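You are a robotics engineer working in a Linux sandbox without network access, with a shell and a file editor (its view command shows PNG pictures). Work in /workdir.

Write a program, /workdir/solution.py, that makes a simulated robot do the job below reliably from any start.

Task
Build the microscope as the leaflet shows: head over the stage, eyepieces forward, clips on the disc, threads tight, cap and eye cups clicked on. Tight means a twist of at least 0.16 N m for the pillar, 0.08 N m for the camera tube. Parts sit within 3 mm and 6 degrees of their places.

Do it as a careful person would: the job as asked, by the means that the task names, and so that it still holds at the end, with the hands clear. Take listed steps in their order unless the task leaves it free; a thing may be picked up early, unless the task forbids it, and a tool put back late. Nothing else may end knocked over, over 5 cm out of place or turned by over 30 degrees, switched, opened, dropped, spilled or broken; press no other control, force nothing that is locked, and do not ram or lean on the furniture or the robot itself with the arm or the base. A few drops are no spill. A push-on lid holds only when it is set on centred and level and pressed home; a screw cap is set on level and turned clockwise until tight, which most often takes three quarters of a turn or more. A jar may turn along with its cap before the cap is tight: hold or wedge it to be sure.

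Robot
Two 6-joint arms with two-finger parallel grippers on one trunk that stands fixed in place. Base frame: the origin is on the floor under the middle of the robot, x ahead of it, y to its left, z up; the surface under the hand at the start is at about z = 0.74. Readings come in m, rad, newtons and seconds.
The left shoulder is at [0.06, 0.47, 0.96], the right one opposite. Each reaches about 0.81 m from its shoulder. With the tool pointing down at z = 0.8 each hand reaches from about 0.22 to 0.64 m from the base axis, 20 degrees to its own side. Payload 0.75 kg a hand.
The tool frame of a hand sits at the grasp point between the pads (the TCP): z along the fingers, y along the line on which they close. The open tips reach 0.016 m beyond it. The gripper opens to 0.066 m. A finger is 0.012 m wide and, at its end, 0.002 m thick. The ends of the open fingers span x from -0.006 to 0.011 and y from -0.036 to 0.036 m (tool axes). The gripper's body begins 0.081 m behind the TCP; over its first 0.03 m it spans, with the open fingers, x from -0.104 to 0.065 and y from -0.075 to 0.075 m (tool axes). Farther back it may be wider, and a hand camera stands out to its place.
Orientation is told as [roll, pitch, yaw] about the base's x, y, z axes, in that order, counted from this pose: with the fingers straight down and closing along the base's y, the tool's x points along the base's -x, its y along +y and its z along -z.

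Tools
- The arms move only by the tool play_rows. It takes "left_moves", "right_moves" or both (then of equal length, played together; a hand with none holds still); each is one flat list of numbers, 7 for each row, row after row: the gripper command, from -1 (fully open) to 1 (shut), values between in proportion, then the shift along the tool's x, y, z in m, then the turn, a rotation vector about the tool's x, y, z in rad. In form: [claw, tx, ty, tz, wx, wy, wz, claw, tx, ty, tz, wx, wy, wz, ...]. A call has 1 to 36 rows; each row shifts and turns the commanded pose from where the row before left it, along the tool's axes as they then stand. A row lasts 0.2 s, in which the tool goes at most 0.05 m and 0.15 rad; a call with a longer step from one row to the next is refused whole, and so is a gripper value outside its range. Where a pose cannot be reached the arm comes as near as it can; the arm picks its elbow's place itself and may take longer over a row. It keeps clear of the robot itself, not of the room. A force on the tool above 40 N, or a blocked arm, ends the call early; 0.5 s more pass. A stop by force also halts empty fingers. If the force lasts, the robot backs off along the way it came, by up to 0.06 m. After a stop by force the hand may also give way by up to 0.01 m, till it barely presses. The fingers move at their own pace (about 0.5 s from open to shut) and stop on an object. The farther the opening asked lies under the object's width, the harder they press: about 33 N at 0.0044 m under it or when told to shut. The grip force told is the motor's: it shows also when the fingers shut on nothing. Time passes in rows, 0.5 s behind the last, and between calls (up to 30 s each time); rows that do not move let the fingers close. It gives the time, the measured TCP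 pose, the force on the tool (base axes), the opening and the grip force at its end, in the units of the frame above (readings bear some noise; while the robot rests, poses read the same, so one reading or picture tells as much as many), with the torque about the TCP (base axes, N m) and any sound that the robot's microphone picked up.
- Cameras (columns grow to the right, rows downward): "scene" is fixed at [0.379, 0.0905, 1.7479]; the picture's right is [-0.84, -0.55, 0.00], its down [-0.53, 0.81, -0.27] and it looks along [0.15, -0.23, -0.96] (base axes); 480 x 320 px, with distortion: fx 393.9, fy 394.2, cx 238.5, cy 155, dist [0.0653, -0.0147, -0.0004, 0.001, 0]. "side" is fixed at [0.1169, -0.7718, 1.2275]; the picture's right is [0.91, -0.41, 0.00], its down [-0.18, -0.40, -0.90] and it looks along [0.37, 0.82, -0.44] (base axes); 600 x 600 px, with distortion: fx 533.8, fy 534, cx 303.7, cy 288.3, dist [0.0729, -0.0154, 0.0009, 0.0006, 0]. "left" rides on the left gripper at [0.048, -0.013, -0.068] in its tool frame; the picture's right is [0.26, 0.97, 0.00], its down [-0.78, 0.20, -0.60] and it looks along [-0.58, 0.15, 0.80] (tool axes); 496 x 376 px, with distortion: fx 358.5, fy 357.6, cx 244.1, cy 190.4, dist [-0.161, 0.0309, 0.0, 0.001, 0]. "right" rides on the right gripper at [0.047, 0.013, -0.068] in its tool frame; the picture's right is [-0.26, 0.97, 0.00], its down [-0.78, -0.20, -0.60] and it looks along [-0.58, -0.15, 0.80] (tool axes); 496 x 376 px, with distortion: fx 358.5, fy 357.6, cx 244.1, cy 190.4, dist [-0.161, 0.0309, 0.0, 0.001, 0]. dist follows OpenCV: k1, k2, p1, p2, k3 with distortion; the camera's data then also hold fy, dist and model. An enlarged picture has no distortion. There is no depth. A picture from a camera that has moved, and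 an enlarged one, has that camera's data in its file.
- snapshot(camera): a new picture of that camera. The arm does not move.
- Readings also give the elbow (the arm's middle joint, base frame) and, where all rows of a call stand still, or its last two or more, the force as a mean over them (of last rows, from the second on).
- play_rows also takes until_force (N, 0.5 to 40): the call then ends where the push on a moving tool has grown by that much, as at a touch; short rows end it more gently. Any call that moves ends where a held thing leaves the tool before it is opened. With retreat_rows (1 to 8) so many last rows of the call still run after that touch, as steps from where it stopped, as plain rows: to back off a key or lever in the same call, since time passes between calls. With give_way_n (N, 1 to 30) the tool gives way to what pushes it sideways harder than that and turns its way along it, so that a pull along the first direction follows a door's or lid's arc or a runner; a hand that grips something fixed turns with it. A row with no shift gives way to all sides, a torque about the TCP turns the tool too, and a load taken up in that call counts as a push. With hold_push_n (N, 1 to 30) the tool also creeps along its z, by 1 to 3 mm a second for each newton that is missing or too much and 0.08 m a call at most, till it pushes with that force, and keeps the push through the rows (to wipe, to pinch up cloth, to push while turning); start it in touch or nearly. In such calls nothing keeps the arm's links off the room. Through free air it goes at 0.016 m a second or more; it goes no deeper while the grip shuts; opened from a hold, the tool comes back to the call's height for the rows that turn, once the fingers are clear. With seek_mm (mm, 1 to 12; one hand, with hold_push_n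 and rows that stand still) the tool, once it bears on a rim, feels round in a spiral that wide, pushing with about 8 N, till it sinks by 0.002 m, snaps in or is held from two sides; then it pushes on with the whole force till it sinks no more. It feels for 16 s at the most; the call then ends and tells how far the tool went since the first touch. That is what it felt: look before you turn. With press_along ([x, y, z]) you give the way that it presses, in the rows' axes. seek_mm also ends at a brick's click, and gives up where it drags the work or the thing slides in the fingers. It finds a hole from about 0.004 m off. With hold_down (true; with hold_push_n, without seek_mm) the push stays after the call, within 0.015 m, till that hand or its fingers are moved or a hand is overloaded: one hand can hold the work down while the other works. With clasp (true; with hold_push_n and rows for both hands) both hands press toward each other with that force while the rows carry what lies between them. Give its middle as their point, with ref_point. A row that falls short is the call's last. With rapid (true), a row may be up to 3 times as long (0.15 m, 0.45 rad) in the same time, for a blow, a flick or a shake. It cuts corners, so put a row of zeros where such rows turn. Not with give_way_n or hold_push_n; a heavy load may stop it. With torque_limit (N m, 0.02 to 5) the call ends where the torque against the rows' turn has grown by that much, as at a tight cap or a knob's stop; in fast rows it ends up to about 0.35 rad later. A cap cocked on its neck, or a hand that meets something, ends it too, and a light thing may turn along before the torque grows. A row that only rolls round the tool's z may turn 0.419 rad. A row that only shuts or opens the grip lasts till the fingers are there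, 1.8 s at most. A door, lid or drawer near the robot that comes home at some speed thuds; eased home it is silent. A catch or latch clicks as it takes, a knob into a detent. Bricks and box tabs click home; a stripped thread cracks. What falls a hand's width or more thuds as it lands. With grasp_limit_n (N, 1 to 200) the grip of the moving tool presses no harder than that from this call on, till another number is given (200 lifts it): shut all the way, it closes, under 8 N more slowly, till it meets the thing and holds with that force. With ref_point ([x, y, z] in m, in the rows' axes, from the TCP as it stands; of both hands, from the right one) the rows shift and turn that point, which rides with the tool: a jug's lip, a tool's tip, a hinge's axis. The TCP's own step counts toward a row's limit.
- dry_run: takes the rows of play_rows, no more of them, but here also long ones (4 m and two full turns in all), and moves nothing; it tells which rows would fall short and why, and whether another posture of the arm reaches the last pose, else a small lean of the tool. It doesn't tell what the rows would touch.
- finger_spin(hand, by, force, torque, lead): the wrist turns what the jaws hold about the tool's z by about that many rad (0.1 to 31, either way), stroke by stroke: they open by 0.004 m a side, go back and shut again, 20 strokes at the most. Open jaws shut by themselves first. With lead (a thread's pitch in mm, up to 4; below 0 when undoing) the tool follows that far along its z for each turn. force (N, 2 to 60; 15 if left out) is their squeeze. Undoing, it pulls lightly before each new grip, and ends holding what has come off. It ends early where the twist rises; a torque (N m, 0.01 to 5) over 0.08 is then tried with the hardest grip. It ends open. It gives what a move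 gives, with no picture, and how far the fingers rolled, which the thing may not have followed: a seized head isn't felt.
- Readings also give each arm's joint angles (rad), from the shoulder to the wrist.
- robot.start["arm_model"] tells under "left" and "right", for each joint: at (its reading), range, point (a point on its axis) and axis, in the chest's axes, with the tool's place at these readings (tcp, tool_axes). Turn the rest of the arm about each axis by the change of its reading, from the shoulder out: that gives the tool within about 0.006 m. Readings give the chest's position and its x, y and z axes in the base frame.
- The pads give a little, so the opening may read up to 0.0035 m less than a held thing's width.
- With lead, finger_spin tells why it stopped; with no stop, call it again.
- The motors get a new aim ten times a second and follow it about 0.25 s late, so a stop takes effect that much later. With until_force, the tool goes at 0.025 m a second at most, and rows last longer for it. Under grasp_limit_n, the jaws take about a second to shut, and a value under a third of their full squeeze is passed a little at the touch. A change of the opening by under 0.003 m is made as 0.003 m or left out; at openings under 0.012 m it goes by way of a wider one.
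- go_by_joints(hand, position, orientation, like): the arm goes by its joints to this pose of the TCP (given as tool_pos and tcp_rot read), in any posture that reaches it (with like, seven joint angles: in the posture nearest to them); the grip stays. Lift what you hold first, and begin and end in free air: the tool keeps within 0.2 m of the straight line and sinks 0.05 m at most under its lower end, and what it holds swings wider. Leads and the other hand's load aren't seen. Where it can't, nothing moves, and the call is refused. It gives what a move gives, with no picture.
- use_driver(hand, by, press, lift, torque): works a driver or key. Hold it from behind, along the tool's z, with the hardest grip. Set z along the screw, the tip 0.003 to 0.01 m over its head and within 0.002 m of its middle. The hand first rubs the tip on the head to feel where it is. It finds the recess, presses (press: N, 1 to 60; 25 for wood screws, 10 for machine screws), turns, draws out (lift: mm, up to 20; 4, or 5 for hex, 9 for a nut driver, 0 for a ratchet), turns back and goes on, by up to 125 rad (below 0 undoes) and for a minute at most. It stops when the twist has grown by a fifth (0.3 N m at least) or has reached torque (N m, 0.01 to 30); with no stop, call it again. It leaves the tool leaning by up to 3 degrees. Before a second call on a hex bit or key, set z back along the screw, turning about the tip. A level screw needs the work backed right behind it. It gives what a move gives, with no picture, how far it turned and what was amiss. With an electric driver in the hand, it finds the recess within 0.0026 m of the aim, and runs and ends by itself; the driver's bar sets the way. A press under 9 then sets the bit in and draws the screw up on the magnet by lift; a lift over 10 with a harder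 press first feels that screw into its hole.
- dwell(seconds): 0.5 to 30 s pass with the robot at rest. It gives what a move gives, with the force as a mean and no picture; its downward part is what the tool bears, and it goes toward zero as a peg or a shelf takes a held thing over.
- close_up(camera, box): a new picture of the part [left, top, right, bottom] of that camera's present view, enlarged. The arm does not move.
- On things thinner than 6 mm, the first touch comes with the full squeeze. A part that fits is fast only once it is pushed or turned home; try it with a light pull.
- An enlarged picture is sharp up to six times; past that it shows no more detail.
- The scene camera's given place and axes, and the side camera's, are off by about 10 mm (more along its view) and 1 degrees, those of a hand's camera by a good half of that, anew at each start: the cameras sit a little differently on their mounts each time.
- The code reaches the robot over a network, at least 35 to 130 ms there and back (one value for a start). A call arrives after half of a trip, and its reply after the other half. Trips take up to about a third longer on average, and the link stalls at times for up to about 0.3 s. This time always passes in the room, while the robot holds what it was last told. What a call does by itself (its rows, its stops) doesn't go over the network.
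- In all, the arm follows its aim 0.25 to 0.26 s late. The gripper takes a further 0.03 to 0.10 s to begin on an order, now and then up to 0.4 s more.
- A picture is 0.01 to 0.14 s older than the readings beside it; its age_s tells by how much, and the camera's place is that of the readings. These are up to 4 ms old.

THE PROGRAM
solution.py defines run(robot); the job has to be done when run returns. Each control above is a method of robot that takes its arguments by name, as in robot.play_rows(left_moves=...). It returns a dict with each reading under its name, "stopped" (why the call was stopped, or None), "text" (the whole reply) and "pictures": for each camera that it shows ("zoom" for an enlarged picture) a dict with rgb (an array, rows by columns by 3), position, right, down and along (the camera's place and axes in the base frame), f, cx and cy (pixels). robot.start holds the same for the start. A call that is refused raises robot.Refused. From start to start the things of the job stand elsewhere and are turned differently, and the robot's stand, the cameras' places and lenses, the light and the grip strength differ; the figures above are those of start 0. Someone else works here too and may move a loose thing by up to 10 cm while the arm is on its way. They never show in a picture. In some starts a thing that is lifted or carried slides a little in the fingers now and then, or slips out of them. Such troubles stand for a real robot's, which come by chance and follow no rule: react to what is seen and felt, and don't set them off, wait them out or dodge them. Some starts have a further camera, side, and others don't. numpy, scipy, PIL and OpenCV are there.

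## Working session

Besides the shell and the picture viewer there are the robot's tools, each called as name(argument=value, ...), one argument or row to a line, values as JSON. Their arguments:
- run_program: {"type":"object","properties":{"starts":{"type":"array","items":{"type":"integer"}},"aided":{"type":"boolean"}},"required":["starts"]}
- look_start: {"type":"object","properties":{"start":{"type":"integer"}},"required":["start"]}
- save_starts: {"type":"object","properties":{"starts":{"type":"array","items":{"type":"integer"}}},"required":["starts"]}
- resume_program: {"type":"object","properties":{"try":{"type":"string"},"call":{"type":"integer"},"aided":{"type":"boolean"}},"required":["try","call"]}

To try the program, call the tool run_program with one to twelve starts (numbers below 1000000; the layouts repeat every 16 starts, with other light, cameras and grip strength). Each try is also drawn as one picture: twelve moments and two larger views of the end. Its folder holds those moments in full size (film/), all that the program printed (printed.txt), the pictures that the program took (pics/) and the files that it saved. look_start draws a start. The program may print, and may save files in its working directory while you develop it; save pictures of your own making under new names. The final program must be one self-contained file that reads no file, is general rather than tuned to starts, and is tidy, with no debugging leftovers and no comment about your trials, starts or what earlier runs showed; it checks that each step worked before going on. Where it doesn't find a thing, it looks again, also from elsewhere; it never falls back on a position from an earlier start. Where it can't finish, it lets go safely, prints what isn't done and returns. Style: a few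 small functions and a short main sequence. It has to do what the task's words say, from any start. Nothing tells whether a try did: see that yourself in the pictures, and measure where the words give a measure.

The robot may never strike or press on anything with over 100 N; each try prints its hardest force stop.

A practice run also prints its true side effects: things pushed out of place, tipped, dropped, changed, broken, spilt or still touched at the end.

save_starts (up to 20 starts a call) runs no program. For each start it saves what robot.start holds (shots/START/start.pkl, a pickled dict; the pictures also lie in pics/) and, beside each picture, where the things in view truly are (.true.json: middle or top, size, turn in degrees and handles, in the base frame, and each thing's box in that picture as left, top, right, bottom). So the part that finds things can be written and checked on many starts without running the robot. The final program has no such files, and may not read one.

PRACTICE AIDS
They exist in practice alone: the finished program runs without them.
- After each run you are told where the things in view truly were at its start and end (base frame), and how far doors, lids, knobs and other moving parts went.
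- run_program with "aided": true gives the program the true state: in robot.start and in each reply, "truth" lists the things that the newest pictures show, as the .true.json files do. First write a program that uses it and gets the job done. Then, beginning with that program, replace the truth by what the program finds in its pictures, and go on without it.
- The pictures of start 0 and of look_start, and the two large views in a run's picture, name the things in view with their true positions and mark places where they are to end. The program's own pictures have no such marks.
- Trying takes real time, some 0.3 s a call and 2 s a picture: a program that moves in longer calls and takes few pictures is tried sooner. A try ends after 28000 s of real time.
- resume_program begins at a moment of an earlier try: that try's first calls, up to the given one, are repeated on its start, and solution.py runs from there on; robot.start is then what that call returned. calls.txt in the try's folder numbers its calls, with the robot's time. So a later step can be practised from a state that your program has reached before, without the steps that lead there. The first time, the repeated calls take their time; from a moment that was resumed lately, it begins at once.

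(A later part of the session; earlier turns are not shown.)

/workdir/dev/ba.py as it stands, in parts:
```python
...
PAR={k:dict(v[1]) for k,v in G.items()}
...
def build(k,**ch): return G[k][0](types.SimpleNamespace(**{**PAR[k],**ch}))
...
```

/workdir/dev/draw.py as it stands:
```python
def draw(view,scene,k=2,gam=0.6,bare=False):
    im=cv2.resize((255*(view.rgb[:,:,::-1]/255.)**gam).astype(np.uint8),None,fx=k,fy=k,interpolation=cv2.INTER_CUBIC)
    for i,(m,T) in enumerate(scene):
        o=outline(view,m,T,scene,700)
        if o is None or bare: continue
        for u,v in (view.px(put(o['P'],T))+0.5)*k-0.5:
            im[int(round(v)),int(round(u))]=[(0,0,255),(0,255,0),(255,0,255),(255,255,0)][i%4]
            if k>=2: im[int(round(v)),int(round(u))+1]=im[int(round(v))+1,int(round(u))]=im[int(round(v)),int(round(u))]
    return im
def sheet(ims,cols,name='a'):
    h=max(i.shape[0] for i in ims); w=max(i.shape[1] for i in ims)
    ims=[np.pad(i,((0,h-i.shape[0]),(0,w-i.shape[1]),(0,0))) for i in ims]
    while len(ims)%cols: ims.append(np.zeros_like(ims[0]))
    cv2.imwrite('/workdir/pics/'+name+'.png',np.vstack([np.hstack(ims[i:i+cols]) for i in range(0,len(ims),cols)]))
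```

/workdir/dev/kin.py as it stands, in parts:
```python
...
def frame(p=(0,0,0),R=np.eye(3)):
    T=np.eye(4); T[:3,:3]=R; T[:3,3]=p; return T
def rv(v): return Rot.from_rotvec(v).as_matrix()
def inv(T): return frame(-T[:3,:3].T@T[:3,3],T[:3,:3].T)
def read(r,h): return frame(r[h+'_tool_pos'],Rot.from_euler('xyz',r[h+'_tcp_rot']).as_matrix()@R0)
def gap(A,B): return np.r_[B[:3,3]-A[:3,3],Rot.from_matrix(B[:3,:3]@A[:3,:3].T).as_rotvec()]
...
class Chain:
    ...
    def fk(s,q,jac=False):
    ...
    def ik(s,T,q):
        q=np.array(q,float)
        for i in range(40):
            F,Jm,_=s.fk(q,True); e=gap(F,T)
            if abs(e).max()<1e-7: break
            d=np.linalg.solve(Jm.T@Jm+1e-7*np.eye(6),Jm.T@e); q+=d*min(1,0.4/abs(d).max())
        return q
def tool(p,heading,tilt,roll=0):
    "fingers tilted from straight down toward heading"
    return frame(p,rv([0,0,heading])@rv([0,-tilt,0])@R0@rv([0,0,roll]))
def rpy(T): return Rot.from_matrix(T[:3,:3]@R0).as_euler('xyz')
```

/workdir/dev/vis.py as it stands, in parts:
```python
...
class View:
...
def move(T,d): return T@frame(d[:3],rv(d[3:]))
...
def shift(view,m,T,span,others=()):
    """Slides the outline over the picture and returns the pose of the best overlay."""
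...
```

View /workdir/pics/a.png

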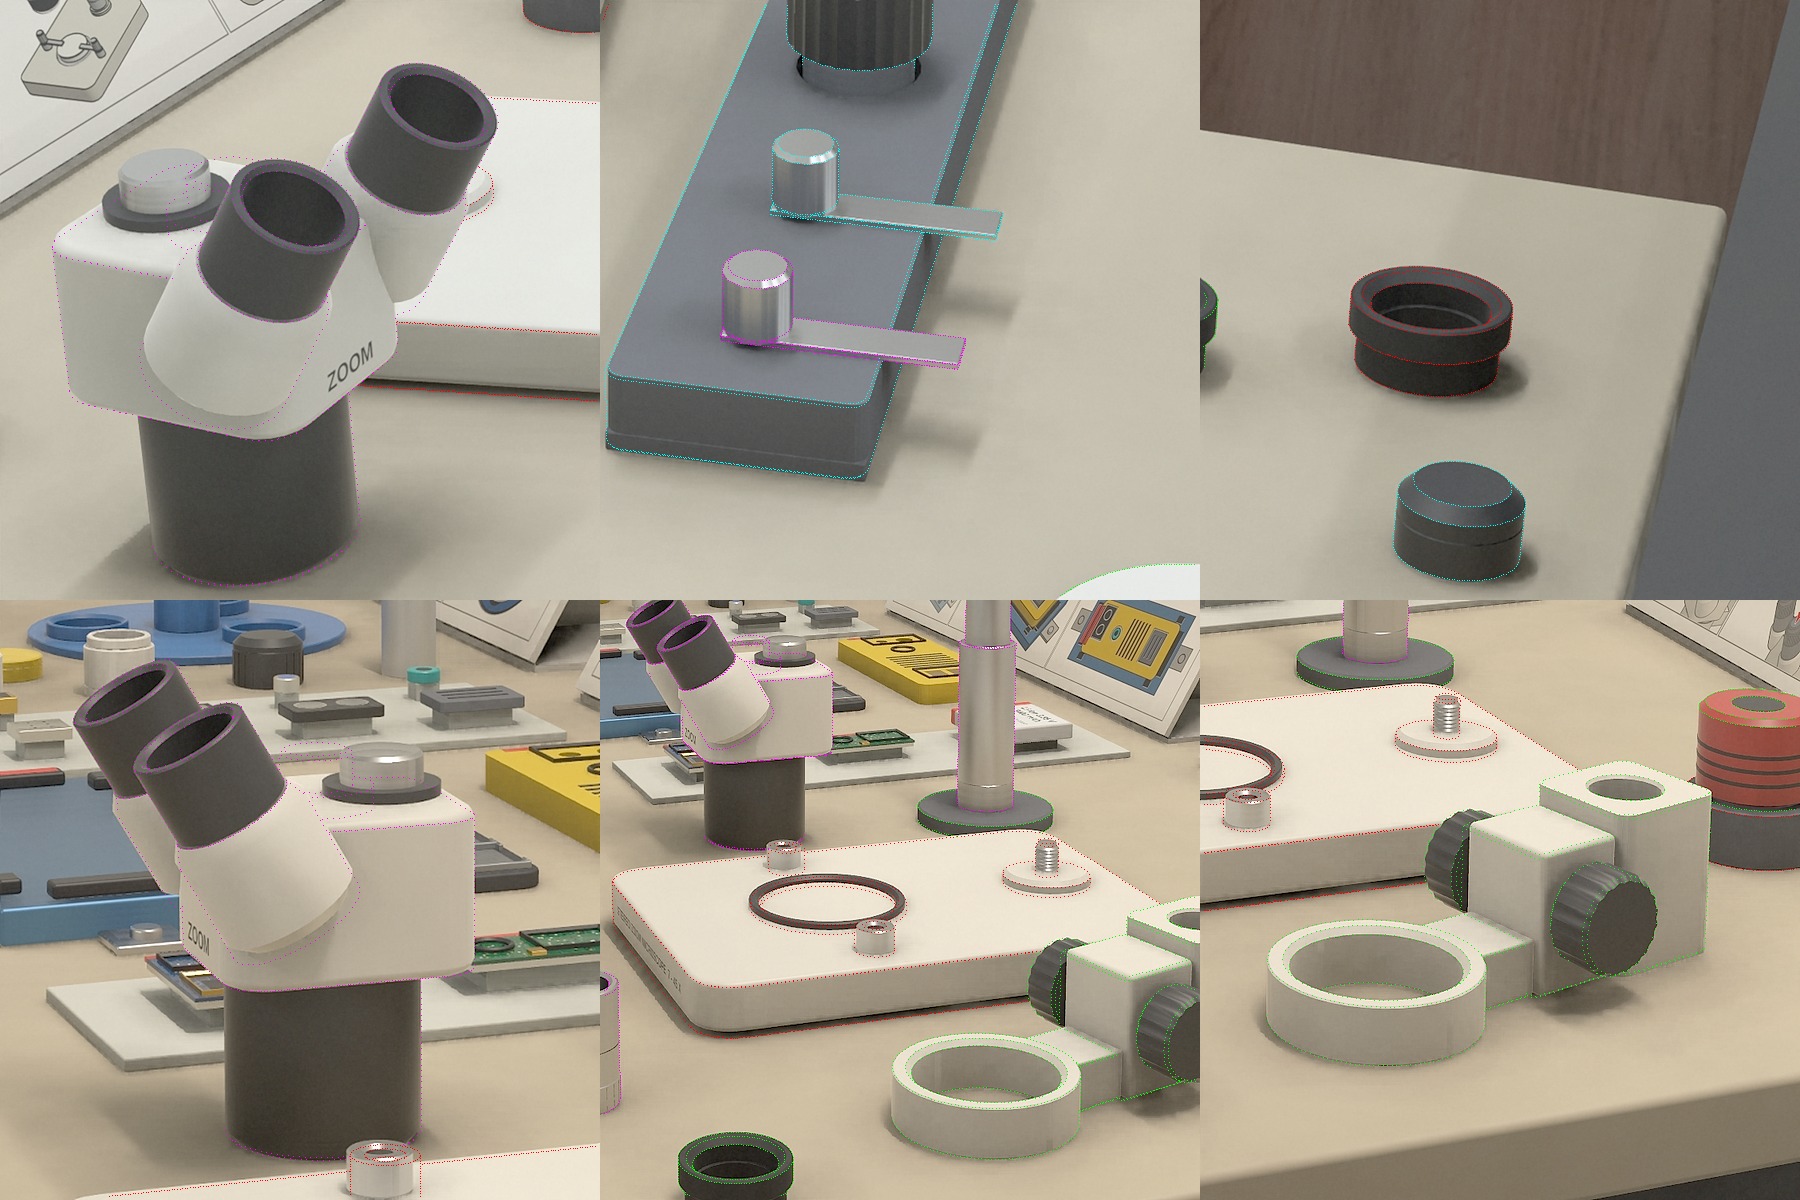

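```bash
cd /workdir; cat > dev/err1.py <<'E'
exec(open('/workdir/dev/ba.py').read())
PAR['base'].update(z0=0,b=1,rx=-28,sx=72,r0=28.5,c=16)
M={k:build(k) for k in G}
sets=pickle.load(open('/workdir/dev/sets2.pkl','rb'))
out={}
for st in(4,13):
    d=pickle.load(open(f'/workdir/runs/006_start{st}/log.pkl','rb'))
    B=[s for s in sets if s['run'].endswith(f'start{st}')][0]['B']; TB=[T for k,T in B if k=='base'][0]
    ims=[];out[st]=[]
    for e in d['log']:
        v=View(e['pic']); T=inv(v.T)@TB
        U,s=shift(v,M['base'],T,60)
        for i in range(2): U,q,H=fit(v,M['base'],U,[.02]*3+[.1]*3,reaches=(10,8,6,5,4,3,2,2,1.5,1.5))
        C=TB@inv(U); Tr=read(e['r'],e['h']); Tt=C@inv(v.T)@Tr; g=gap(Tr,Tt)
        ch=Chain(d['start'],e['h']); qr=ch.ik(Tr,np.array(e['r'][e['h']+'_joint angles'])[J]); qt=ch.ik(Tt,qr); qc=ch.ik(e['cmd'],qr)
        print(st,e['h'][0],'q%.2f'%q,(g[:3]*1000).round(1),np.degrees(g[3:]).round(1),'true-read',np.degrees(qt-qr).round(1),'read-cmd',np.degrees(qr-qc).round(1),'q',np.degrees(qr).round(0)) if st==4 else None
        out[st].append(dict(h=e['h'],q=q,C=C,Cr=v.T,qr=qr,qc=qc,Tr=Tr,H=H,U=U,TB=TB,qj=np.array(e['r'][e['h']+'_joint angles'])[J]))
        ims.append(draw(v,[(M['base'],U)],1))
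    if st==4: sheet(ims[:4]+ims[16:20],4)
pickle.dump(out,open('/workdir/dev/err.pkl','wb'))
E
time python3 dev/err1.py | sed 's/  */ /g'
```

```text
4 r q0.70 [ -6.7 -13.2 -0.1] [1.4 5.1 0.9] true-read [-2.2 -0.8 1.6 3.9 2.1 -3.6] read-cmd [-0.2 0.3 0.8 0.3 -0.3 0.3] q [ 41. 38. 57. -4. 91. -39.]
4 r q0.68 [-6.2 -7.9 -1.8] [ 0.6 4.8 -0.5] true-read [-2. 0.3 -0.2 4.2 3.3 -3.1] read-cmd [ 0. 2.3 -0.2 -0.3 0.3 0.1] q [ 42. 15. 101. 2. 57. -14.]
4 r q0.63 [-5.2 -8.7 -1.8] [ 0.5 4.8 -0.5] true-read [-1.9 0.4 -0.3 4.2 3.4 -3. ] read-cmd [-0. 0.3 0.6 -0.1 0.1 0. ] q [ 43. 28. 87. 1. 58. -10.]
4 r q0.65 [ -5.7 -12.1 -0.7] [1.6 4.5 0.3] true-read [-2.3 -0.3 0.8 4. 2.5 -3.6] read-cmd [ 0.1 0.1 1.1 -0.2 -0.6 0.4] q [ 36. 31. 74. 2. 73. -48.]
4 r q0.71 [-4.5 -5.9 -0.4] [0.7 5.6 0.6] true-read [-1.8 1. -1.5 4.5 3.8 -3.1] read-cmd [-0.2 0.3 0.8 0.2 -0.2 -0.2] q [49. 40. 62. 1. 81. 22.]
4 r q0.65 [-6.1 -8.3 -1.3] [ 0.5 5.1 -0.4] true-read [-1.9 0.4 -0.3 4.2 3.4 -3. ] read-cmd [ 0.2 2.5 -0. -0.3 0.2 0.1] q [44. 26. 88. 1. 64. -8.]
4 r q0.64 [ 4.4 -11.3 -8.9] [-2.4 5. -2.1] true-read [-2.4 1.5 -2. 5.2 3.6 -3.9] read-cmd [-0.1 0.2 0.8 0.1 -0.1 -0.1] q [ 69. 30. 85. -24. 59. 77.]
4 r q0.61 [ -0.9 -12.1 -6.5] [-1.9 4.4 -2.3] true-read [-2. 0.8 -0.8 4.8 3.7 -3.3] read-cmd [ 0.2 2.2 -0.1 -0.3 0.3 0.5] q [ 55. 11. 117. -13. 35. 30.]
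4 r q0.66 [-3.9 -9.6 0.2] [2.6 3.4 0.1] true-read [-2.5 -0. 0.5 4.2 2.4 -3.8] read-cmd [ 0.1 0.2 0.8 -0.3 -0.2 0.1] q [ 27. 26. 87. 14. 62. -69.]
4 r q0.60 [-3.2 -9.6 -3.8] [-0.7 4.8 -1.5] true-read [-1.9 0.7 -0.8 4.4 4. -3.1] read-cmd [-0.2 2.2 -0.1 0.1 0.2 -0.3] q [ 48. 16. 109. -2. 41. 7.]
4 r q0.68 [ -6.3 -13.4 -0.8] [1.6 4.7 0.7] true-read [-2.4 -0.7 1.5 3.9 2. -3.7] read-cmd [ 0.2 0.3 0.9 -0.1 -0.3 0.3] q [ 38. 35. 63. -2. 84. -50.]
4 r q0.66 [-5.4 -8.5 -2. ] [-0.2 5. -0.9] true-read [-1.9 0.5 -0.6 4.2 3.9 -3. ] read-cmd [-0.1 2.2 0.1 -0.3 -0. -0.1] q [ 46. 14. 105. 0. 50. -1.]
4 r q0.64 [-4. -7.8 -1.1] [ 1.6 3.9 -0.4] true-read [-2.3 0.3 -0. 4.2 3.1 -3.5] read-cmd [ 0.2 0.7 -0.1 -0.5 0.2 0.2] q [ 32. 14. 106. 13. 49. -46.]
4 r q0.66 [-3.5 -8.4 -4.1] [-1.1 5.3 -1. ] true-read [-1.9 1. -1.2 4.7 4. -3.2] read-cmd [-0.1 0.2 0.7 -0.1 -0. -0. ] q [56. 17. 97. -7. 56. 33.]
4 r q0.65 [ -4.6 -11.1 -0.2] [2.2 3.7 0.1] true-read [-2.4 -0.3 0.9 4.1 2.1 -3.6] read-cmd [ 0. 0.3 0.7 -0.1 -0.1 0. ] q [ 31. 32. 79. 9. 66. -63.]
4 r q0.66 [-5.2 -8.8 -0.8] [ 2. 4. -0.2] true-read [-2.3 0.1 0.4 4.2 2.6 -3.5] read-cmd [-0.1 2.4 -0.2 -0.3 0.3 -0.2] q [ 32. 22. 94. 9. 59. -49.]
4 l q0.68 [ 0.2 -0.2 12. ] [-0.3 2. -2.5] true-read [-0.7 0.8 -3.9 2. 3.9 -3.4] read-cmd [-0.1 0.7 0.3 0. 0.3 0.2] q [57. 46. 49. -2. 83. 23.]
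4 l q0.52 [ 0.5 2.3 12.6] [-0.8 1.3 -2.7] true-read [-0.8 0.2 -2.6 1.6 3.4 -3.2] read-cmd [ 0.1 0.6 0.6 -0.3 0. 0.2] q [ 40. 51. 47. 8. 78. -56.]
4 l q0.61 [ 1.8 0.6 13.5] [-0.5 2.1 -2.8] true-read [-0.9 0.8 -3.9 1.9 4.4 -3.7] read-cmd [-0.1 2.7 -0. -0. -0.1 -0.1] q [ 47. 39. 61. 2. 78. -23.]
4 l q0.65 [ 0.5 -0.6 11.5] [-0.5 2. -2.7] true-read [-0.6 3.1 -8.2 1.9 5.9 -3.1] read-cmd [-0.1 0. 1.7 -0.1 -0.8 -0.3] q [54. 55. 32. -0. 93. 12.]
4 l q0.67 [-1.8 3.1 11.1] [ 0.5 1.3 -1.6] true-read [-0.6 -1.3 -0.7 2.5 2.6 -3.9] read-cmd [-0.1 2.3 0.2 0.1 -0.1 -0.2] q [59. 24. 97. -9. 42. 23.]
4 l q0.50 [ 2.3 2.9 13. ] [-0.9 0.9 -2.9] true-read [-1. 0.1 -2.5 1.5 3.7 -3.5] read-cmd [ 0.2 0.4 0.8 -0.4 -0.2 0.6] q [ 35. 39. 67. 14. 67. -63.]
4 l q0.70 [-0.9 1.7 11.3] [ 0.2 2.1 -2.3] true-read [-0.7 -0.4 -1.8 2.3 2.5 -3.8] read-cmd [-0.1 0.5 0.8 -0. -0.1 -0. ] q [ 67. 46. 50. -12. 77. 58.]
4 l q0.67 [ 0.2 0. 11.6] [-0.2 2. -2.3] true-read [-0.7 0.3 -2.9 2.1 3.4 -3.5] read-cmd [ 0.1 2.8 0.1 -0.3 -0.1 0.3] q [58. 45. 54. -3. 77. 27.]
4 l q0.64 [-0.9 3. 14.3] [ 0.1 1.7 -2. ] true-read [-0.9 -1. -1.4 2.3 3.6 -3.9] read-cmd [ 0.2 2.5 -0.3 -0.3 0.6 0.2] q [52. 28. 88. 0. 51. -2.]
4 l q0.70 [-1.1 1.4 11.3] [ 0.4 2. -2.1] true-read [-0.7 -0.4 -1.8 2.3 2.7 -3.8] read-cmd [-0.2 0.3 0.9 0.2 -0. -0.2] q [ 67. 38. 64. -12. 69. 52.]
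4 l q0.57 [-0.1 2. 13.9] [ 0. 1.6 -2.4] true-read [-0.7 -0.4 -2.1 1.6 3.8 -3.4] read-cmd [ 0.1 2.4 -0.2 -0.1 0.4 -0.1] q [ 48. 38. 72. 4. 61. -18.]
4 l q0.71 [-0.6 1.3 11.7] [ 0.1 2.1 -2.4] true-read [-0.7 -0.1 -2.4 2.3 2.9 -3.7] read-cmd [-0.2 0.3 1. 0.4 -0.4 -0.3] q [66. 44. 51. -9. 78. 53.]
4 l q0.67 [-0.6 1.7 11.3] [ 0.2 2.2 -2.4] true-read [-0.8 -0.1 -2.3 2.3 2.7 -3.8] read-cmd [-0.2 0.4 0.8 0.3 -0.2 -0.3] q [ 67. 52. 40. -13. 82. 61.]
4 l q0.67 [ 0.4 -0.1 11.7] [-0.3 2.1 -2.4] true-read [-0.8 0.7 -3.7 2.1 3.7 -3.5] read-cmd [ 0.1 2.9 -0.3 0. 0.1 0.2] q [59. 48. 48. -3. 82. 30.]
4 l q0.64 [-1.5 1.6 10.4] [ 0.6 1.6 -1.7] true-read [-0.5 -0.8 -1.1 2.4 2.5 -3.8] read-cmd [-0.1 2.8 -0.4 0.1 0.5 0.2] q [ 64. 34. 80. -14. 54. 44.]
4 l q0.58 [ 0.6 0.1 11.6] [-0.7 2.1 -3. ] true-read [-0.7 1.3 -4.5 2. 4.2 -3.4] read-cmd [ 0.1 0.5 0.9 -0. -0.2 0.1] q [ 49. 60. 25. -0. 96. -16.]
real	0m9.675s
user	0m9.677s
sys	0m0.190s
```

```bash
cd /workdir; cat > dev/err2.py <<'E'
exec(open('/workdir/dev/ba.py').read())
from scipy.optimize import least_squares
out=pickle.load(open('/workdir/dev/err.pkl','rb'))
for st in out:
    start=pickle.load(open(f'/workdir/runs/006_start{st}/log.pkl','rb'))['start']
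    for h in('right','left'):
        ch=Chain(start,h); L=[e for e in out[st] if e['h']==h and e['q']>0.45]
        X=inv(L[0]['Tr'])@L[0]['Cr']
        print(st,h,len(L),'cam in tool spread',np.std([gap(X,inv(e['Tr'])@e['Cr']) for e in L],0)*1000,'ik-joint',np.degrees(np.std([e['qr']-e['qj'] for e in L],0)),np.degrees(np.mean([e['qr']-e['qj'] for e in L],0)))
        def grav(q):
            T,Jm,P=ch.fk(q,True); A=Jm[3:].T; pts=[(P[1]+P[2])/2,(P[2]+P[4])/2,(P[4]+T[:3,3])/2]; ms=[.8,.8,1.0]; first=[1,3,5]
            return np.array([sum(m*np.cross(p-P[j],[0,0,-9.8])@A[j] for p,m,f in zip(pts,ms,first) if j<=f) for j in range(6)])
        for e in L: e['g']=grav(e['qr'])
        def res(x,use,raw=False):
            R=[]
            for e in L:
                q=e['qr']+x[:6]+use[0]*x[18:24]*e['g']+use[1]*x[24:30]*np.sign(e['qc']-e['qr'])
                C=frame(x[6:9]*use[2],rv(x[9:12]*use[3]))@ch.fk(q)@move(X,x[12:18])
                D=inv(e['U'])@inv(C)@e['TB']; d=np.r_[D[:3,3],Rot.from_matrix(D[:3,:3]).as_rotvec()]
                R.append(d/[.0005,.0005,.0005,.003,.003,.003] if not raw else d*[1e3,1e3,1e3,57,57,57])
            return np.array(R) if raw else np.r_[np.ravel(R),x[:6]/.05,x[6:9]/.03,x[9:12]/.02,x[12:15]/.005,x[15:18]/.01,x[18:24]/.02,x[24:]/.01]
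        for use in((0,0,0,0),(0,0,1,0),(1,0,1,0),(1,1,1,0),(1,1,1,1)):
            r=least_squares(res,np.zeros(30),args=(use,),loss='soft_l1'); x=r.x
            print('  ',use,'rms',np.sqrt((res(x,use,True)**2).mean(0)),'off',np.degrees(x[:6]).round(1),'base',(x[6:9]*1000).round(0),np.degrees(x[9:12]).round(1),'cam',(x[12:15]*1000).round(0),np.degrees(x[15:18]).round(1),'g',np.degrees(x[18:24]).round(1),'b',np.degrees(x[24:]).round(2))
E
time python3 dev/err2.py | sed 's/  */ /g'
```

```text
4 right 16 cam in tool spread [0.24 0.15 0.11 0.63 0.75 0.56] ik-joint [0.03 0.05 0.05 0.06 0.05 0.05] [ 0.02 0.06 -0.1 -0.02 0.03 0.03]
 (0, 0, 0, 0) rms [0.97 0.75 0.39 0.12 0.19 0.06] off [-2.5 0.4 -0.8 4.7 3.2 -3.6] base [-0. 0. 0.] [-0. -0. 0.] cam [ 2. -4. -1.] [ 0.6 -0.3 -0.4] g [0. 0. 0. 0. 0. 0.] b [0. 0. 0. 0. 0. 0.]
 (0, 0, 1, 0) rms [0.58 0.27 0.31 0.1 0.15 0.07] off [-1.5 -0.1 0.1 4.8 3. -2.7] base [11. -4. -1.] [ 0. 0. -0.] cam [ 6. -6. -2.] [ 0.4 -0.3 -0.5] g [0. 0. 0. 0. 0. 0.] b [0. 0. 0. 0. 0. 0.]
 (1, 0, 1, 0) rms [0.46 0.26 0.29 0.08 0.09 0.07] off [-1.6 -0. -0.2 4.8 3. -2.7] base [ 9. -5. 0.] [-0. 0. -0.] cam [ 6. -6. -1.] [ 0.5 -0.3 -0.5] g [-0. 0. -0. -0.5 0.9 0. ] b [0. 0. 0. 0. 0. 0.]
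 (1, 1, 1, 0) rms [0.4 0.24 0.25 0.08 0.09 0.07] off [-1.7 -0.2 -0.4 4.8 2.9 -2.8] base [ 9. -5. 1.] [0. 0. 0.] cam [ 6. -7. -1.] [ 0.5 -0.3 -0.5] g [ 0. 0. 0. -0.4 1.2 0. ] b [0.01 0.01 0.05 0.03 0.06 0.02]
 (1, 1, 1, 1) rms [0.39 0.23 0.24 0.06 0.09 0.06] off [-1.6 0.4 -0.2 4.7 2.8 -2.8] base [16. 5. 5.] [ 0.6 -0.4 -0. ] cam [ 6. -6. -1.] [ 0.7 -0.4 -0.5] g [-0. 0. -0. -0.1 1.1 0. ] b [ 0.01 -0.02 0.05 0.03 0.07 0.01]
4 left 16 cam in tool spread [0.15 0.15 0.14 0.78 0.79 0.67] ik-joint [0.04 0.09 0.16 0.05 0.11 0.06] [-0.02 -0.04 0.12 -0. -0.07 -0.01]
 (0, 0, 0, 0) rms [0.36 0.41 0.45 0.12 0.11 0.19] off [-0.7 0.3 -0.3 1.7 0.6 -3.2] base [ 0. 0. -0.] [0. 0. 0.] cam [ -1. 10. -10.] [ 0.4 -0.3 -0.1] g [0. 0. 0. 0. 0. 0.] b [0. 0. 0. 0. 0. 0.]
 (0, 0, 1, 0) rms [0.33 0.36 0.49 0.12 0.1 0.19] off [-0.4 0.2 -0.1 1.7 0.6 -2.9] base [3. 1. 1.] [ 0. -0. 0.] cam [ -1. 9. -10.] [ 0.3 -0.2 -0. ] g [0. 0. 0. 0. 0. 0.] b [0. 0. 0. 0. 0. 0.]
 (1, 0, 1, 0) rms [0.25 0.38 0.43 0.12 0.1 0.15] off [-0.3 -1. 1.2 1.7 0.9 -2.9] base [ 4. 1. -2.] [-0. -0. 0.] cam [ -1. 8. -10.] [ 0.4 -0.2 -0. ] g [ 0. 0.1 -0.3 -0. 0.6 -0. ] b [0. 0. 0. 0. 0. 0.]
 (1, 1, 1, 0) rms [0.22 0.36 0.44 0.11 0.1 0.16] off [-0.4 -0.9 1.2 1.7 0.8 -3. ] base [ 4. 0. -1.] [-0. -0. 0.] cam [ -1. 8. -10.] [ 0.4 -0.2 -0. ] g [ 0. 0.1 -0.3 0. 0.5 -0. ] b [ 0. 0.03 -0. 0.01 -0.02 0.03]
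 (1, 1, 1, 1) rms [0.21 0.35 0.45 0.11 0.1 0.16] off [-0.3 -0.9 1.2 1.6 0.8 -3. ] base [ 3. -1. -0.] [-0.1 0.1 0. ] cam [-1. 8. -9.] [ 0.3 -0.2 0. ] g [-0. 0.1 -0.3 0. 0.6 -0. ] b [ 0. 0.03 -0. 0.01 -0.01 0.03]
13 right 16 cam in tool spread [0.13 0.38 0.13 1.16 0.56 1.17] ik-joint [0.04 0.06 0.07 0.06 0.09 0.06] [ 0.03 -0.02 0.02 -0.01 -0.01 0.03]
 (0, 0, 0, 0) rms [0.74 0.94 0.94 0.19 0.11 0.2 ] off [ 0.5 0.9 -1.1 -2.3 2.4 0.5] base [-0. -0. 0.] [ 0. -0. 0.] cam [-3. 2. -8.] [-0.1 -0.3 -0.2] g [0. 0. 0. 0. 0. 0.] b [0. 0. 0. 0. 0. 0.]
 (0, 0, 1, 0) rms [0.38 0.81 0.49 0.19 0.11 0.2 ] off [ 0.6 0.2 -0.2 -2.3 2.4 0.7] base [ 6. 3. -3.] [-0. 0. 0.] cam [ -2. 1. -10.] [-0.3 -0.3 -0.2] g [0. 0. 0. 0. 0. 0.] b [0. 0. 0. 0. 0. 0.]
 (1, 0, 1, 0) rms [0.4 0.78 0.48 0.16 0.08 0.2 ] off [ 0.5 0.9 -0.3 -2.3 2.3 0.6] base [3. 2. 3.] [-0. 0. 0.] cam [-3. -2. -7.] [-0.3 -0.3 -0.1] g [ 0. -0. -0.1 0.5 0.7 -0. ] b [0. 0. 0. 0. 0. 0.]
 (1, 1, 1, 0) rms [0.39 0.71 0.54 0.16 0.08 0.18] off [ 0.5 0.8 -0.6 -2.4 2.3 0.6] base [3. 2. 4.] [0. 0. 0.] cam [-3. -2. -6.] [-0.3 -0.3 -0.1] g [-0. -0. -0. 0.6 0.9 -0. ] b [ 0.02 -0.03 0.03 0. 0.02 0.06]
 (1, 1, 1, 1) rms [0.38 0.72 0.5 0.15 0.08 0.18] off [ 0.5 0. -0.5 -2.4 2.5 0.6] base [-7. -5. 1.] [-0.4 0.6 -0. ] cam [-2. -2. -7.] [-0.5 -0.3 -0.2] g [ 0. -0. -0. 0.3 0.8 -0. ] b [ 0.02 -0. 0.03 0.01 0.01 0.06]
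13 left 15 cam in tool spread [0.19 0.17 0.14 0.78 1.27 0.53] ik-joint [0.04 0.06 0.13 0.06 0.09 0.06] [ 0.02 -0.08 0.09 -0. -0.04 0.02]
 (0, 0, 0, 0) rms [0.46 0.67 0.6 0.17 0.27 0.28] off [-1.8 0.4 0.3 3.8 0.4 2.3] base [ 0. 0. -0.] [-0. 0. 0.] cam [ 4. 7. -3.] [-0.6 0.4 0.1] g [0. 0. 0. 0. 0. 0.] b [0. 0. 0. 0. 0. 0.]
 (0, 0, 1, 0) rms [0.41 0.48 0.58 0.16 0.26 0.31] off [-1. 0.4 0.6 3.8 0.1 3.1] base [8. 5. 5.] [0. 0. 0.] cam [ 3. 4. -2.] [-0.8 0.5 0.1] g [0. 0. 0. 0. 0. 0.] b [0. 0. 0. 0. 0. 0.]
 (1, 0, 1, 0) rms [0.35 0.59 0.56 0.14 0.25 0.27] off [-1.1 -1. 0.9 3.8 0.5 3. ] base [ 8. 3. -2.] [ 0. 0. -0.] cam [ 3. 5. -3.] [-0.6 0.5 0.1] g [-0. 0.1 -0.1 -0.5 0.7 -0. ] b [0. 0. 0. 0. 0. 0.]
 (1, 1, 1, 0) rms [0.34 0.68 0.49 0.14 0.24 0.26] off [-0.9 -1.2 0.4 3.8 0.6 3.1] base [10. 4. -4.] [ 0. -0. 0.] cam [ 3. 5. -4.] [-0.5 0.5 0.2] g [ 0. 0.1 0. -1. 1. -0. ] b [ 0.01 0. -0.02 -0.01 -0.05 -0.02]
 (1, 1, 1, 1) rms [0.38 0.67 0.34 0.13 0.21 0.25] off [-1.3 -0.9 0.8 3.9 0.8 2.8] base [15. 3. -8.] [ 0.1 -0.5 0. ] cam [ 4. 7. -5.] [-0.3 0.2 -0. ] g [-0. 0.1 -0.1 -0.9 0.5 -0. ] b [-0. -0.01 -0.01 -0.01 -0.03 -0.01]
real	0m27.073s
user	0m27.217s
sys	0m0.052s
```

```bash
cd /workdir
cat > dev/expD.py <<'E'
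import pickle,cv2
def run(robot):
    st=robot.start; log=[]; pics=[]
    h='left'; ch=Chain(st,h)
    cmd=None
    def rec(tag,r):
        log.append(dict(tag=tag,cmd=cmd.copy(),r={k:v for k,v in r.items() if k not in('pictures','truth')})); return r
    def step(tag,D,g=1,n=1,**kw):
        nonlocal cmd
        rows=[g]+list(D)
        for i in range(n): cmd=cmd@frame(D[:3],rv(D[3:]))
        return rec(tag,robot.play_rows(left_moves=rows*n+[g,0,0,0,0,0,0]*2,**kw))
    # finger pictures
    cmd=tool([0.28,0.36,0.82],0,0)
    robot.go_by_joints(hand=h,position=list(cmd[:3,3]),orientation=list(rpy(cmd)))
    for g in(-1,-0.5,0,0.5,1):
        r=step('f',np.zeros(6),g,3)
        pics.append(dict(g=g,gap=r['left_finger_gap'],T=read(r,h),pic=robot.close_up(camera=h,box=[0,0,496,376])['pictures']['zoom']))
        side=st['pictures']['side']; d=cmd[:3,3]+[0,0,0.03]-side['position']; z=d@side['along']; u=side['cx']+side['f']*(d@side['right'])/z; v=side['cy']+side['f']*(d@side['down'])/z
        try: pics[-1]['side']=robot.close_up(camera='side',box=[int(a) for a in(u-110,v-140,u+110,v+80)])['pictures']['zoom']
        except robot.Refused as e: print(e)
    for pos,tilt in(([0.28,0.36,0.775],0),([0.30,0.25,0.775],0.7),([0.33,0.30,0.775],0.2)):
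        cmd=tool(pos,-0.6,tilt)
        robot.go_by_joints(hand=h,position=[pos[0],pos[1],0.83],orientation=list(rpy(cmd)))
        robot.go_by_joints(hand=h,position=list(cmd[:3,3]),orientation=list(rpy(cmd)))
        n=0
        for i in range(22):
            r=step('press',np.r_[cmd[:3,:3].T@[0,0,-0.004],0,0,0]); n+=1
            if r['stopped']: break
        for i in range(n//2+2): step('back',np.r_[cmd[:3,:3].T@[0,0,0.008],0,0,0])
    pickle.dump(dict(start=st,log=log,pics=pics),open('log.pkl','wb'))
E
cat dev/kin.py dev/expD.py > solution.py
```

```text
(no output)
```

run_program(
  starts=[3],
)

```text
start 3: the program ran to its end; ended at 57 s after 53 calls; force stops 3, the hardest at 54 N; side effects: none; picture: runs/008_start3/film.png
truly, at the start (base frame, m): microscope base middle [0.508, -0.062, 0.759], turned -101.0 degrees; stage disc middle [0.287, 0.139, 0.744], turned -108.0 degrees; stage clip middle [0.328, 0.02, 0.759], turned 177.0 degrees; stage clip middle [0.326, -0.026, 0.759], turned 177.0 degrees; stop collar middle [0.26, -0.063, 0.747], turned -106.0 degrees; focus arm middle [0.534, -0.22, 0.766], turned -100.0 degrees; microscope head middle [0.537, 0.109, 0.8], turned -91.0 degrees; eyepiece middle [0.338, -0.085, 0.765], turned -93.0 degrees; eyepiece middle [0.335, -0.145, 0.765], turned -93.0 degrees; microscope camera middle [0.7, -0.177, 0.767], turned -55.0 degrees; pillar middle [0.717, 0.062, 0.837], turned -106.0 degrees; pillar cap middle [0.234, -0.138, 0.748], turned -85.0 degrees; eye cup middle [0.237, -0.234, 0.748], turned -80.0 degrees; eye cup middle [0.295, -0.246, 0.748], turned -91.0 degrees; camera tube middle [0.408, -0.259, 0.762], turned -84.0 degrees; eyepiece rest middle [0.34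, -0.065, 0.748], turned -93.0 degrees
truly, at the end (base frame, m): microscope base middle [0.508, -0.062, 0.759], turned -101.0 degrees; stage disc middle [0.287, 0.139, 0.744], turned -108.0 degrees; stage clip middle [0.328, 0.02, 0.759], turned 177.0 degrees; stage clip middle [0.326, -0.026, 0.759], turned 177.0 degrees; stop collar middle [0.26, -0.063, 0.747], turned -106.0 degrees; focus arm middle [0.534, -0.22, 0.766], turned -100.0 degrees; microscope head middle [0.537, 0.109, 0.8], turned -91.0 degrees; eyepiece middle [0.338, -0.085, 0.765], turned -93.0 degrees; eyepiece middle [0.335, -0.145, 0.765], turned -93.0 degrees; microscope camera middle [0.7, -0.177, 0.767], turned -55.0 degrees; pillar middle [0.717, 0.062, 0.837], turned -106.0 degrees; pillar cap middle [0.234, -0.138, 0.748], turned -85.0 degrees; eye cup middle [0.237, -0.234, 0.748], turned -80.0 degrees; eye cup middle [0.295, -0.246, 0.748], turned -91.0 degrees; camera tube middle [0.408, -0.259, 0.762], turned -84.0 degrees; logic board middle [0.53, 0.22, 0.753], turned -90.0 degrees
```

```bash
cd /workdir; cat > dev/t.py <<'E'
exec(open('/workdir/dev/ba.py').read())
d=pickle.load(open(glob.glob('/workdir/runs/008*/log.pkl')[0],'rb')); ch=Chain(d['start'],'left')
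X=[];Y=[]
for i,e in enumerate(d['log']):
    r=e['r']; T=read(r,'left'); qr=ch.ik(T,np.array(r['left_joint angles'])[J]); qc=ch.ik(e['cmd'],qr)
    F=np.r_[r.get('left_mean force',r['left_ft_force']),r['left_torque']]; tau=ch.fk(qr,True)[1].T@F
    if e['tag']!='f' and (i%3==0 or r['stopped']) and i<75: print(e['tag'],r['stopped'],'%.1f'%(e['cmd'][2,3]*1000),((T[:3,3]-e['cmd'][:3,3])*1000).round(0),F.round(1),np.degrees(qr-qc).round(1),tau.round(1))
    if not r['stopped']: X.append(qr-qc);Y.append(tau)
X=np.array(X);Y=np.array(Y)
for j in range(6): print(j,np.polyfit(X[:,j],Y[:,j],1),np.corrcoef(X[:,j],Y[:,j])[0,1])
print([p['gap'] for p in d['pics']])
g=lambda p:(255*(p['rgb'][:,:,::-1]/255.)**.6).astype(np.uint8)
sheet([g(d['pics'][i]['pic']) for i in(0,2,4)]+[cv2.resize(g(d['pics'][i]['side']),(496,496)) for i in(0,2,4)],3)
E
python3 dev/t.py | sed 's/  */ /g'
```

```text
press None 767.0 [ 1. -0. 1.] [ 1.2 -0.4 1.5 0. 0.1 0. ] [ 0.1 -0.1 -0.1 -0.2 0. 0.3] [-0.1 -0.5 -0.6 0. -0.1 0. ]
press None 755.0 [-0. 0. 1.] [-0.8 1.2 5.9 0.1 0.1 0. ] [ 0.1 -0.2 -0. -0.4 0.3 0.4] [-0.2 -1.1 0.1 -0.1 0.4 -0. ]
press stopped in row 3 (left hand): the force on the tool passed its limit at 54 N (the readings are from after the stop); the commanded pose is now the measured one 747.0 [-0. 0. 9.] [-10.7 7.3 41.8 -0. 0. 0. ] [ 0.2 -2.1 0.1 -0.8 2. 1. ] [-0.5 -7.6 1.6 -0.1 2.6 0. ]
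back None 755.0 [-3. 2. 3.] [ 0.2 -0.6 -3. -0.1 -0.1 -0. ] [ 0.2 -0.8 0.1 -0.6 1.7 0.5] [ 0.2 0.5 -0. -0. -0.2 -0. ]
back None 779.0 [-3. 2. 3.] [ 1. -0.1 -3.1 -0. -0.1 -0. ] [ 0.2 -0.8 0.1 -0.7 1.5 0.6] [-0. 0.5 -0.1 -0.1 -0.3 -0. ]
press None 767.0 [-2. 2. -1.] [-0.6 0.5 2.7 0. 0.1 0. ] [-0. -0.1 0.3 0.1 0.4 -0.2] [-0. -0.6 0. 0. -0.1 0. ]
press stopped in row 3 (left hand): the force on the tool passed its limit at 41 N (the readings are from after the stop); the commanded pose is now the measured one 759.0 [-3. 3. 3.] [-18.2 12.6 29.7 0.2 0.2 0.1] [-0. -1.1 0.8 0.2 0.5 -0.3] [ 0.9 -4.9 5.6 0.1 -0.1 0. ]
back None 767.0 [-3. 4. -2.] [ 1.3 -1. -4. -0. -0. -0. ] [ 0.1 0.1 0.6 0.1 -0.1 -0. ] [-0. 0.9 -0.2 -0. 0.2 -0. ]
back None 791.0 [-3. 4. -2.] [ 1.4 -1.9 -3.7 -0. -0.1 -0. ] [-0.1 0. 0.5 0.1 0.2 -0.1] [ 0.1 0.7 -0.5 -0.1 0. -0. ]
press None 763.0 [-0. 0. 0.] [ 0.2 -0.4 1.5 0. 0. 0. ] [ 0. -0. -0.1 0.1 0.3 -0.3] [ 0.1 -0.5 -0.4 0. -0.1 0. ]
press stopped in row 3 (left hand): the force on the tool passed its limit at 42 N (the readings are from after the stop); the commanded pose is now the measured one 751.0 [-0. 0. 7.] [-10.7 8.5 34.5 0.2 0.2 -0. ] [-0.1 -1.5 0.1 0.7 1.5 -0.9] [-0.4 -8. 0.8 -0.1 1.5 -0. ]
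back None 775.0 [-3. 2. -1.] [ 0.5 -0.6 -3. -0.1 -0. 0. ] [-0.1 0. 0.1 0.3 0.9 -0.5] [ 0.1 0.7 0.1 0. -0.1 0. ]
0 [13.88 0.01] 0.20278061554775687
1 [21.85 -0.2 ] 0.2260185357314498
2 [48.72 -0.26] 0.3640788665504309
3 [1.47 0. ] 0.22217634280831572
4 [ 4.05 -0.08] 0.08407614833030867
5 [-1.39 -0. ] -0.28237471417881194
[0.066, 0.0499, 0.0329, 0.017, 0.0]
```

View /workdir/pics/a.png

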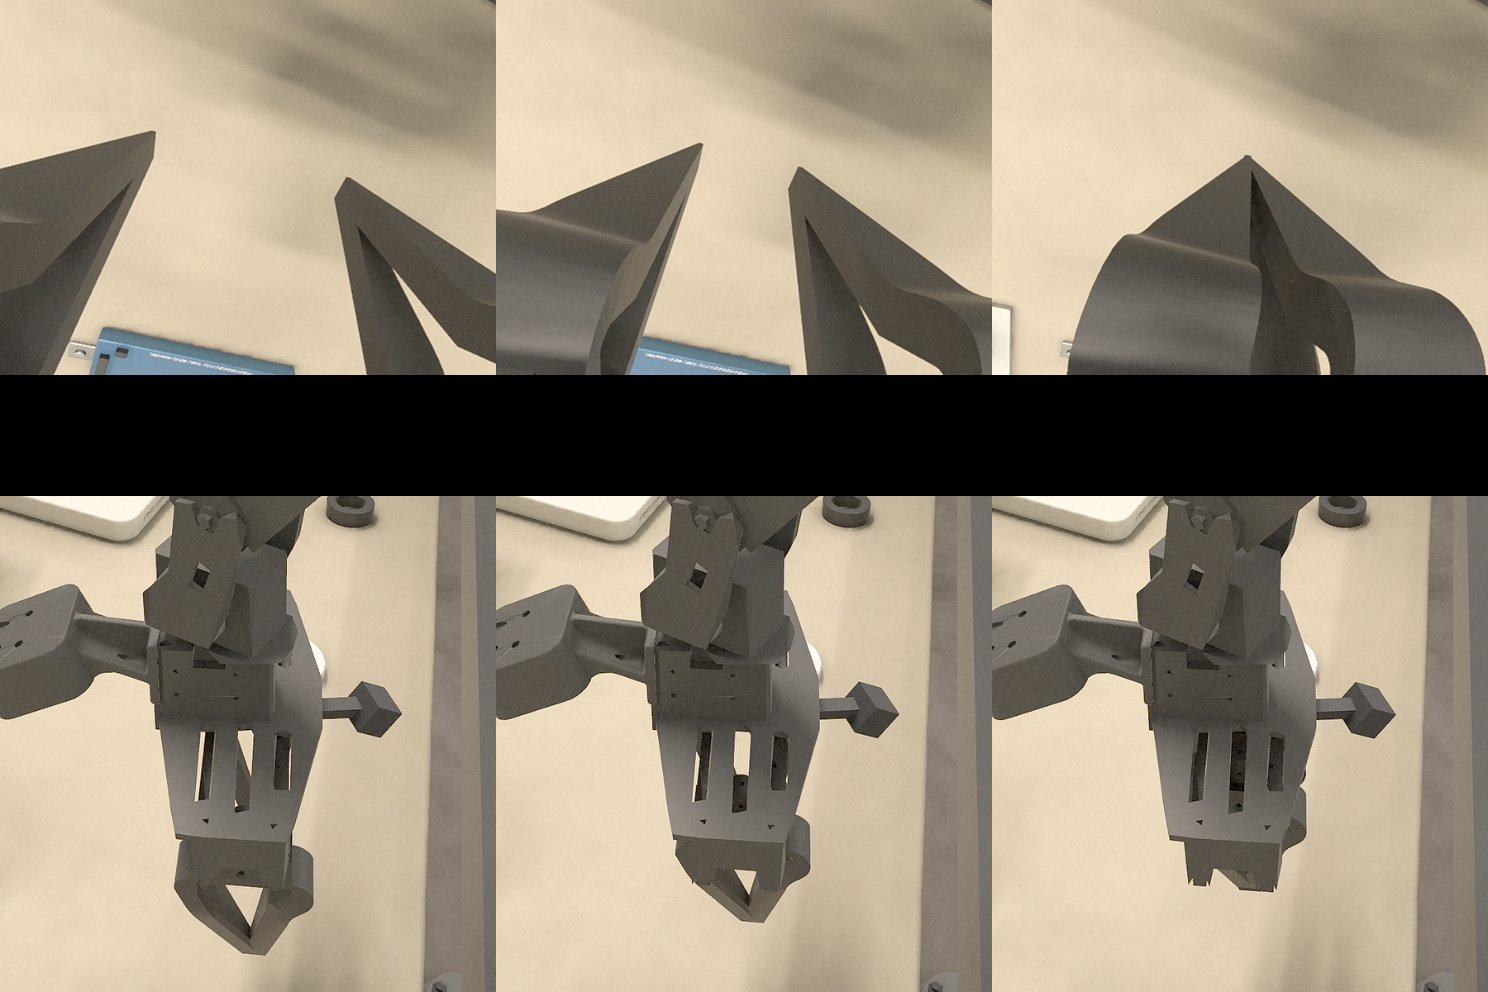

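```bash
cd /workdir; cat > dev/expE.py <<'E'
import pickle,cv2
def run(robot):
    st=robot.start; log=[]; pics=[]
    h='right'; ch=Chain(st,h)
    cmd=None
    def step(tag,D,g=1,n=1,**kw):
        nonlocal cmd
        for i in range(n): cmd=cmd@frame(D[:3],rv(D[3:]))
        r=robot.play_rows(right_moves=([g]+list(D))*n+[g,0,0,0,0,0,0]*2,**kw)
        log.append(dict(tag=tag,cmd=cmd.copy(),r={k:v for k,v in r.items() if k not in('pictures','truth')})); return r
    def go(T):
        nonlocal cmd
        cmd=T.copy(); return robot.go_by_joints(hand=h,position=list(T[:3,3]),orientation=list(rpy(T)))
    side=st['pictures']['side']; al=side['along']; hd=np.arctan2(al[1],al[0]); el=np.arcsin(-al[2])
    for roll in(0,np.pi/2,np.pi,-np.pi/2):
        go(tool(side['position']+0.6*al,hd,-el,roll))
        r=step('f',np.zeros(6),-1,3)
        u,v=side['cx'],side['cy']
        for b in((u-55,v-85,u+55,v+25),(u-170,v-300,u+170,v+40)):
            pics.append(dict(T=read(r,h),gap=r['right_finger_gap'],pic=robot.close_up(camera='side',box=[max(0,int(a)) for a in b])['pictures']['zoom']))
    step('f',np.zeros(6),1,3)
    for pos,hd,tilt in(([0.46,-0.08,0.79],0.75,0.1),([0.555,-0.075,0.79],0.3,0.9)):
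        go(tool(np.array(pos)+[0,0,0.06],hd,tilt)); go(tool(pos,hd,tilt)); n=0
        for i in range(40):
            r=step('press',np.r_[cmd[:3,:3].T@[0,0,-0.002],0,0,0]); n+=1
            if r['stopped'] or np.linalg.norm(r['right_mean force'])>30: break
        for i in range(n//2+5): step('back',np.r_[cmd[:3,:3].T@[0,0,0.004],0,0,0])
    go(tool([0.44,-0.155,0.85],0.75,0.0)); go(tool([0.44,-0.155,0.782],0.75,0.0))
    for i in range(16):
        r=step('side',np.r_[cmd[:3,:3].T@[0,0.003,0],0,0,0])
        if r['stopped'] or np.linalg.norm(r['right_mean force'])>25: break
    step('up',np.r_[0,0,-0.03,0,0,0],n=3)
    pickle.dump(dict(start=st,log=log,pics=pics),open('log.pkl','wb'))
E
cat dev/kin.py dev/expE.py > solution.py
```

```text
(no output)
```

run_program(
  starts=[4],
)

```text
start 4: the program ran to its end; ended at 155 s after 129 calls; force stops 1, the hardest at 40 N; side effects: none; picture: runs/009_start4/film.png
truly, at the start (base frame, m): microscope base middle [0.507, -0.052, 0.759], turned -94.0 degrees; stage disc middle [0.266, 0.066, 0.744], turned -88.0 degrees; stage clip middle [0.339, 0.054, 0.759], turned 174.0 degrees; stage clip middle [0.335, 0.008, 0.759], turned 174.0 degrees; stop collar middle [0.266, -0.06, 0.747], turned -91.0 degrees; focus arm middle [0.532, -0.208, 0.766], turned -76.0 degrees; microscope head middle [0.523, 0.112, 0.8], turned -93.0 degrees; eyepiece middle [0.345, -0.051, 0.765], turned -96.0 degrees; eyepiece middle [0.339, -0.111, 0.765], turned -96.0 degrees; microscope camera middle [0.656, -0.223, 0.767], turned -93.0 degrees; pillar middle [0.661, 0.095, 0.837], turned -53.0 degrees; pillar cap middle [0.359, -0.184, 0.748], turned -83.0 degrees; eye cup middle [0.239, -0.165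, 0.748], turned -67.0 degrees; eye cup middle [0.253, -0.246, 0.748], turned -98.0 degrees; camera tube middle [0.367, -0.259, 0.762], turned -97.0 degrees; eyepiece rest middle [0.347, -0.031, 0.748], turned -96.0 degrees
truly, at the end (base frame, m): microscope base middle [0.518, -0.054, 0.759], turned -91.0 degrees; stage disc middle [0.266, 0.066, 0.744], turned -88.0 degrees; stage clip middle [0.339, 0.054, 0.759], turned 174.0 degrees; stage clip middle [0.335, 0.008, 0.759], turned 174.0 degrees; stop collar middle [0.266, -0.06, 0.747], turned -91.0 degrees; focus arm middle [0.512, -0.23, 0.766], turned -61.0 degrees; microscope head middle [0.523, 0.112, 0.8], turned -93.0 degrees; eyepiece middle [0.345, -0.051, 0.765], turned -96.0 degrees; eyepiece middle [0.339, -0.111, 0.765], turned -96.0 degrees; microscope camera middle [0.656, -0.223, 0.767], turned -93.0 degrees; pillar middle [0.661, 0.095, 0.837], turned -53.0 degrees; pillar cap middle [0.359, -0.184, 0.748], turned -83.0 degrees; eye cup middle [0.239, -0.165, 0.748], turned -67.0 degrees; eye cup middle [0.253, -0.246, 0.748], turned -98.0 degrees; camera tube middle [0.367, -0.259, 0.762], turned -97.0 degrees; eyepiece rest middle [0.347, -0.031, 0.748], turned -96.0 degrees
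```

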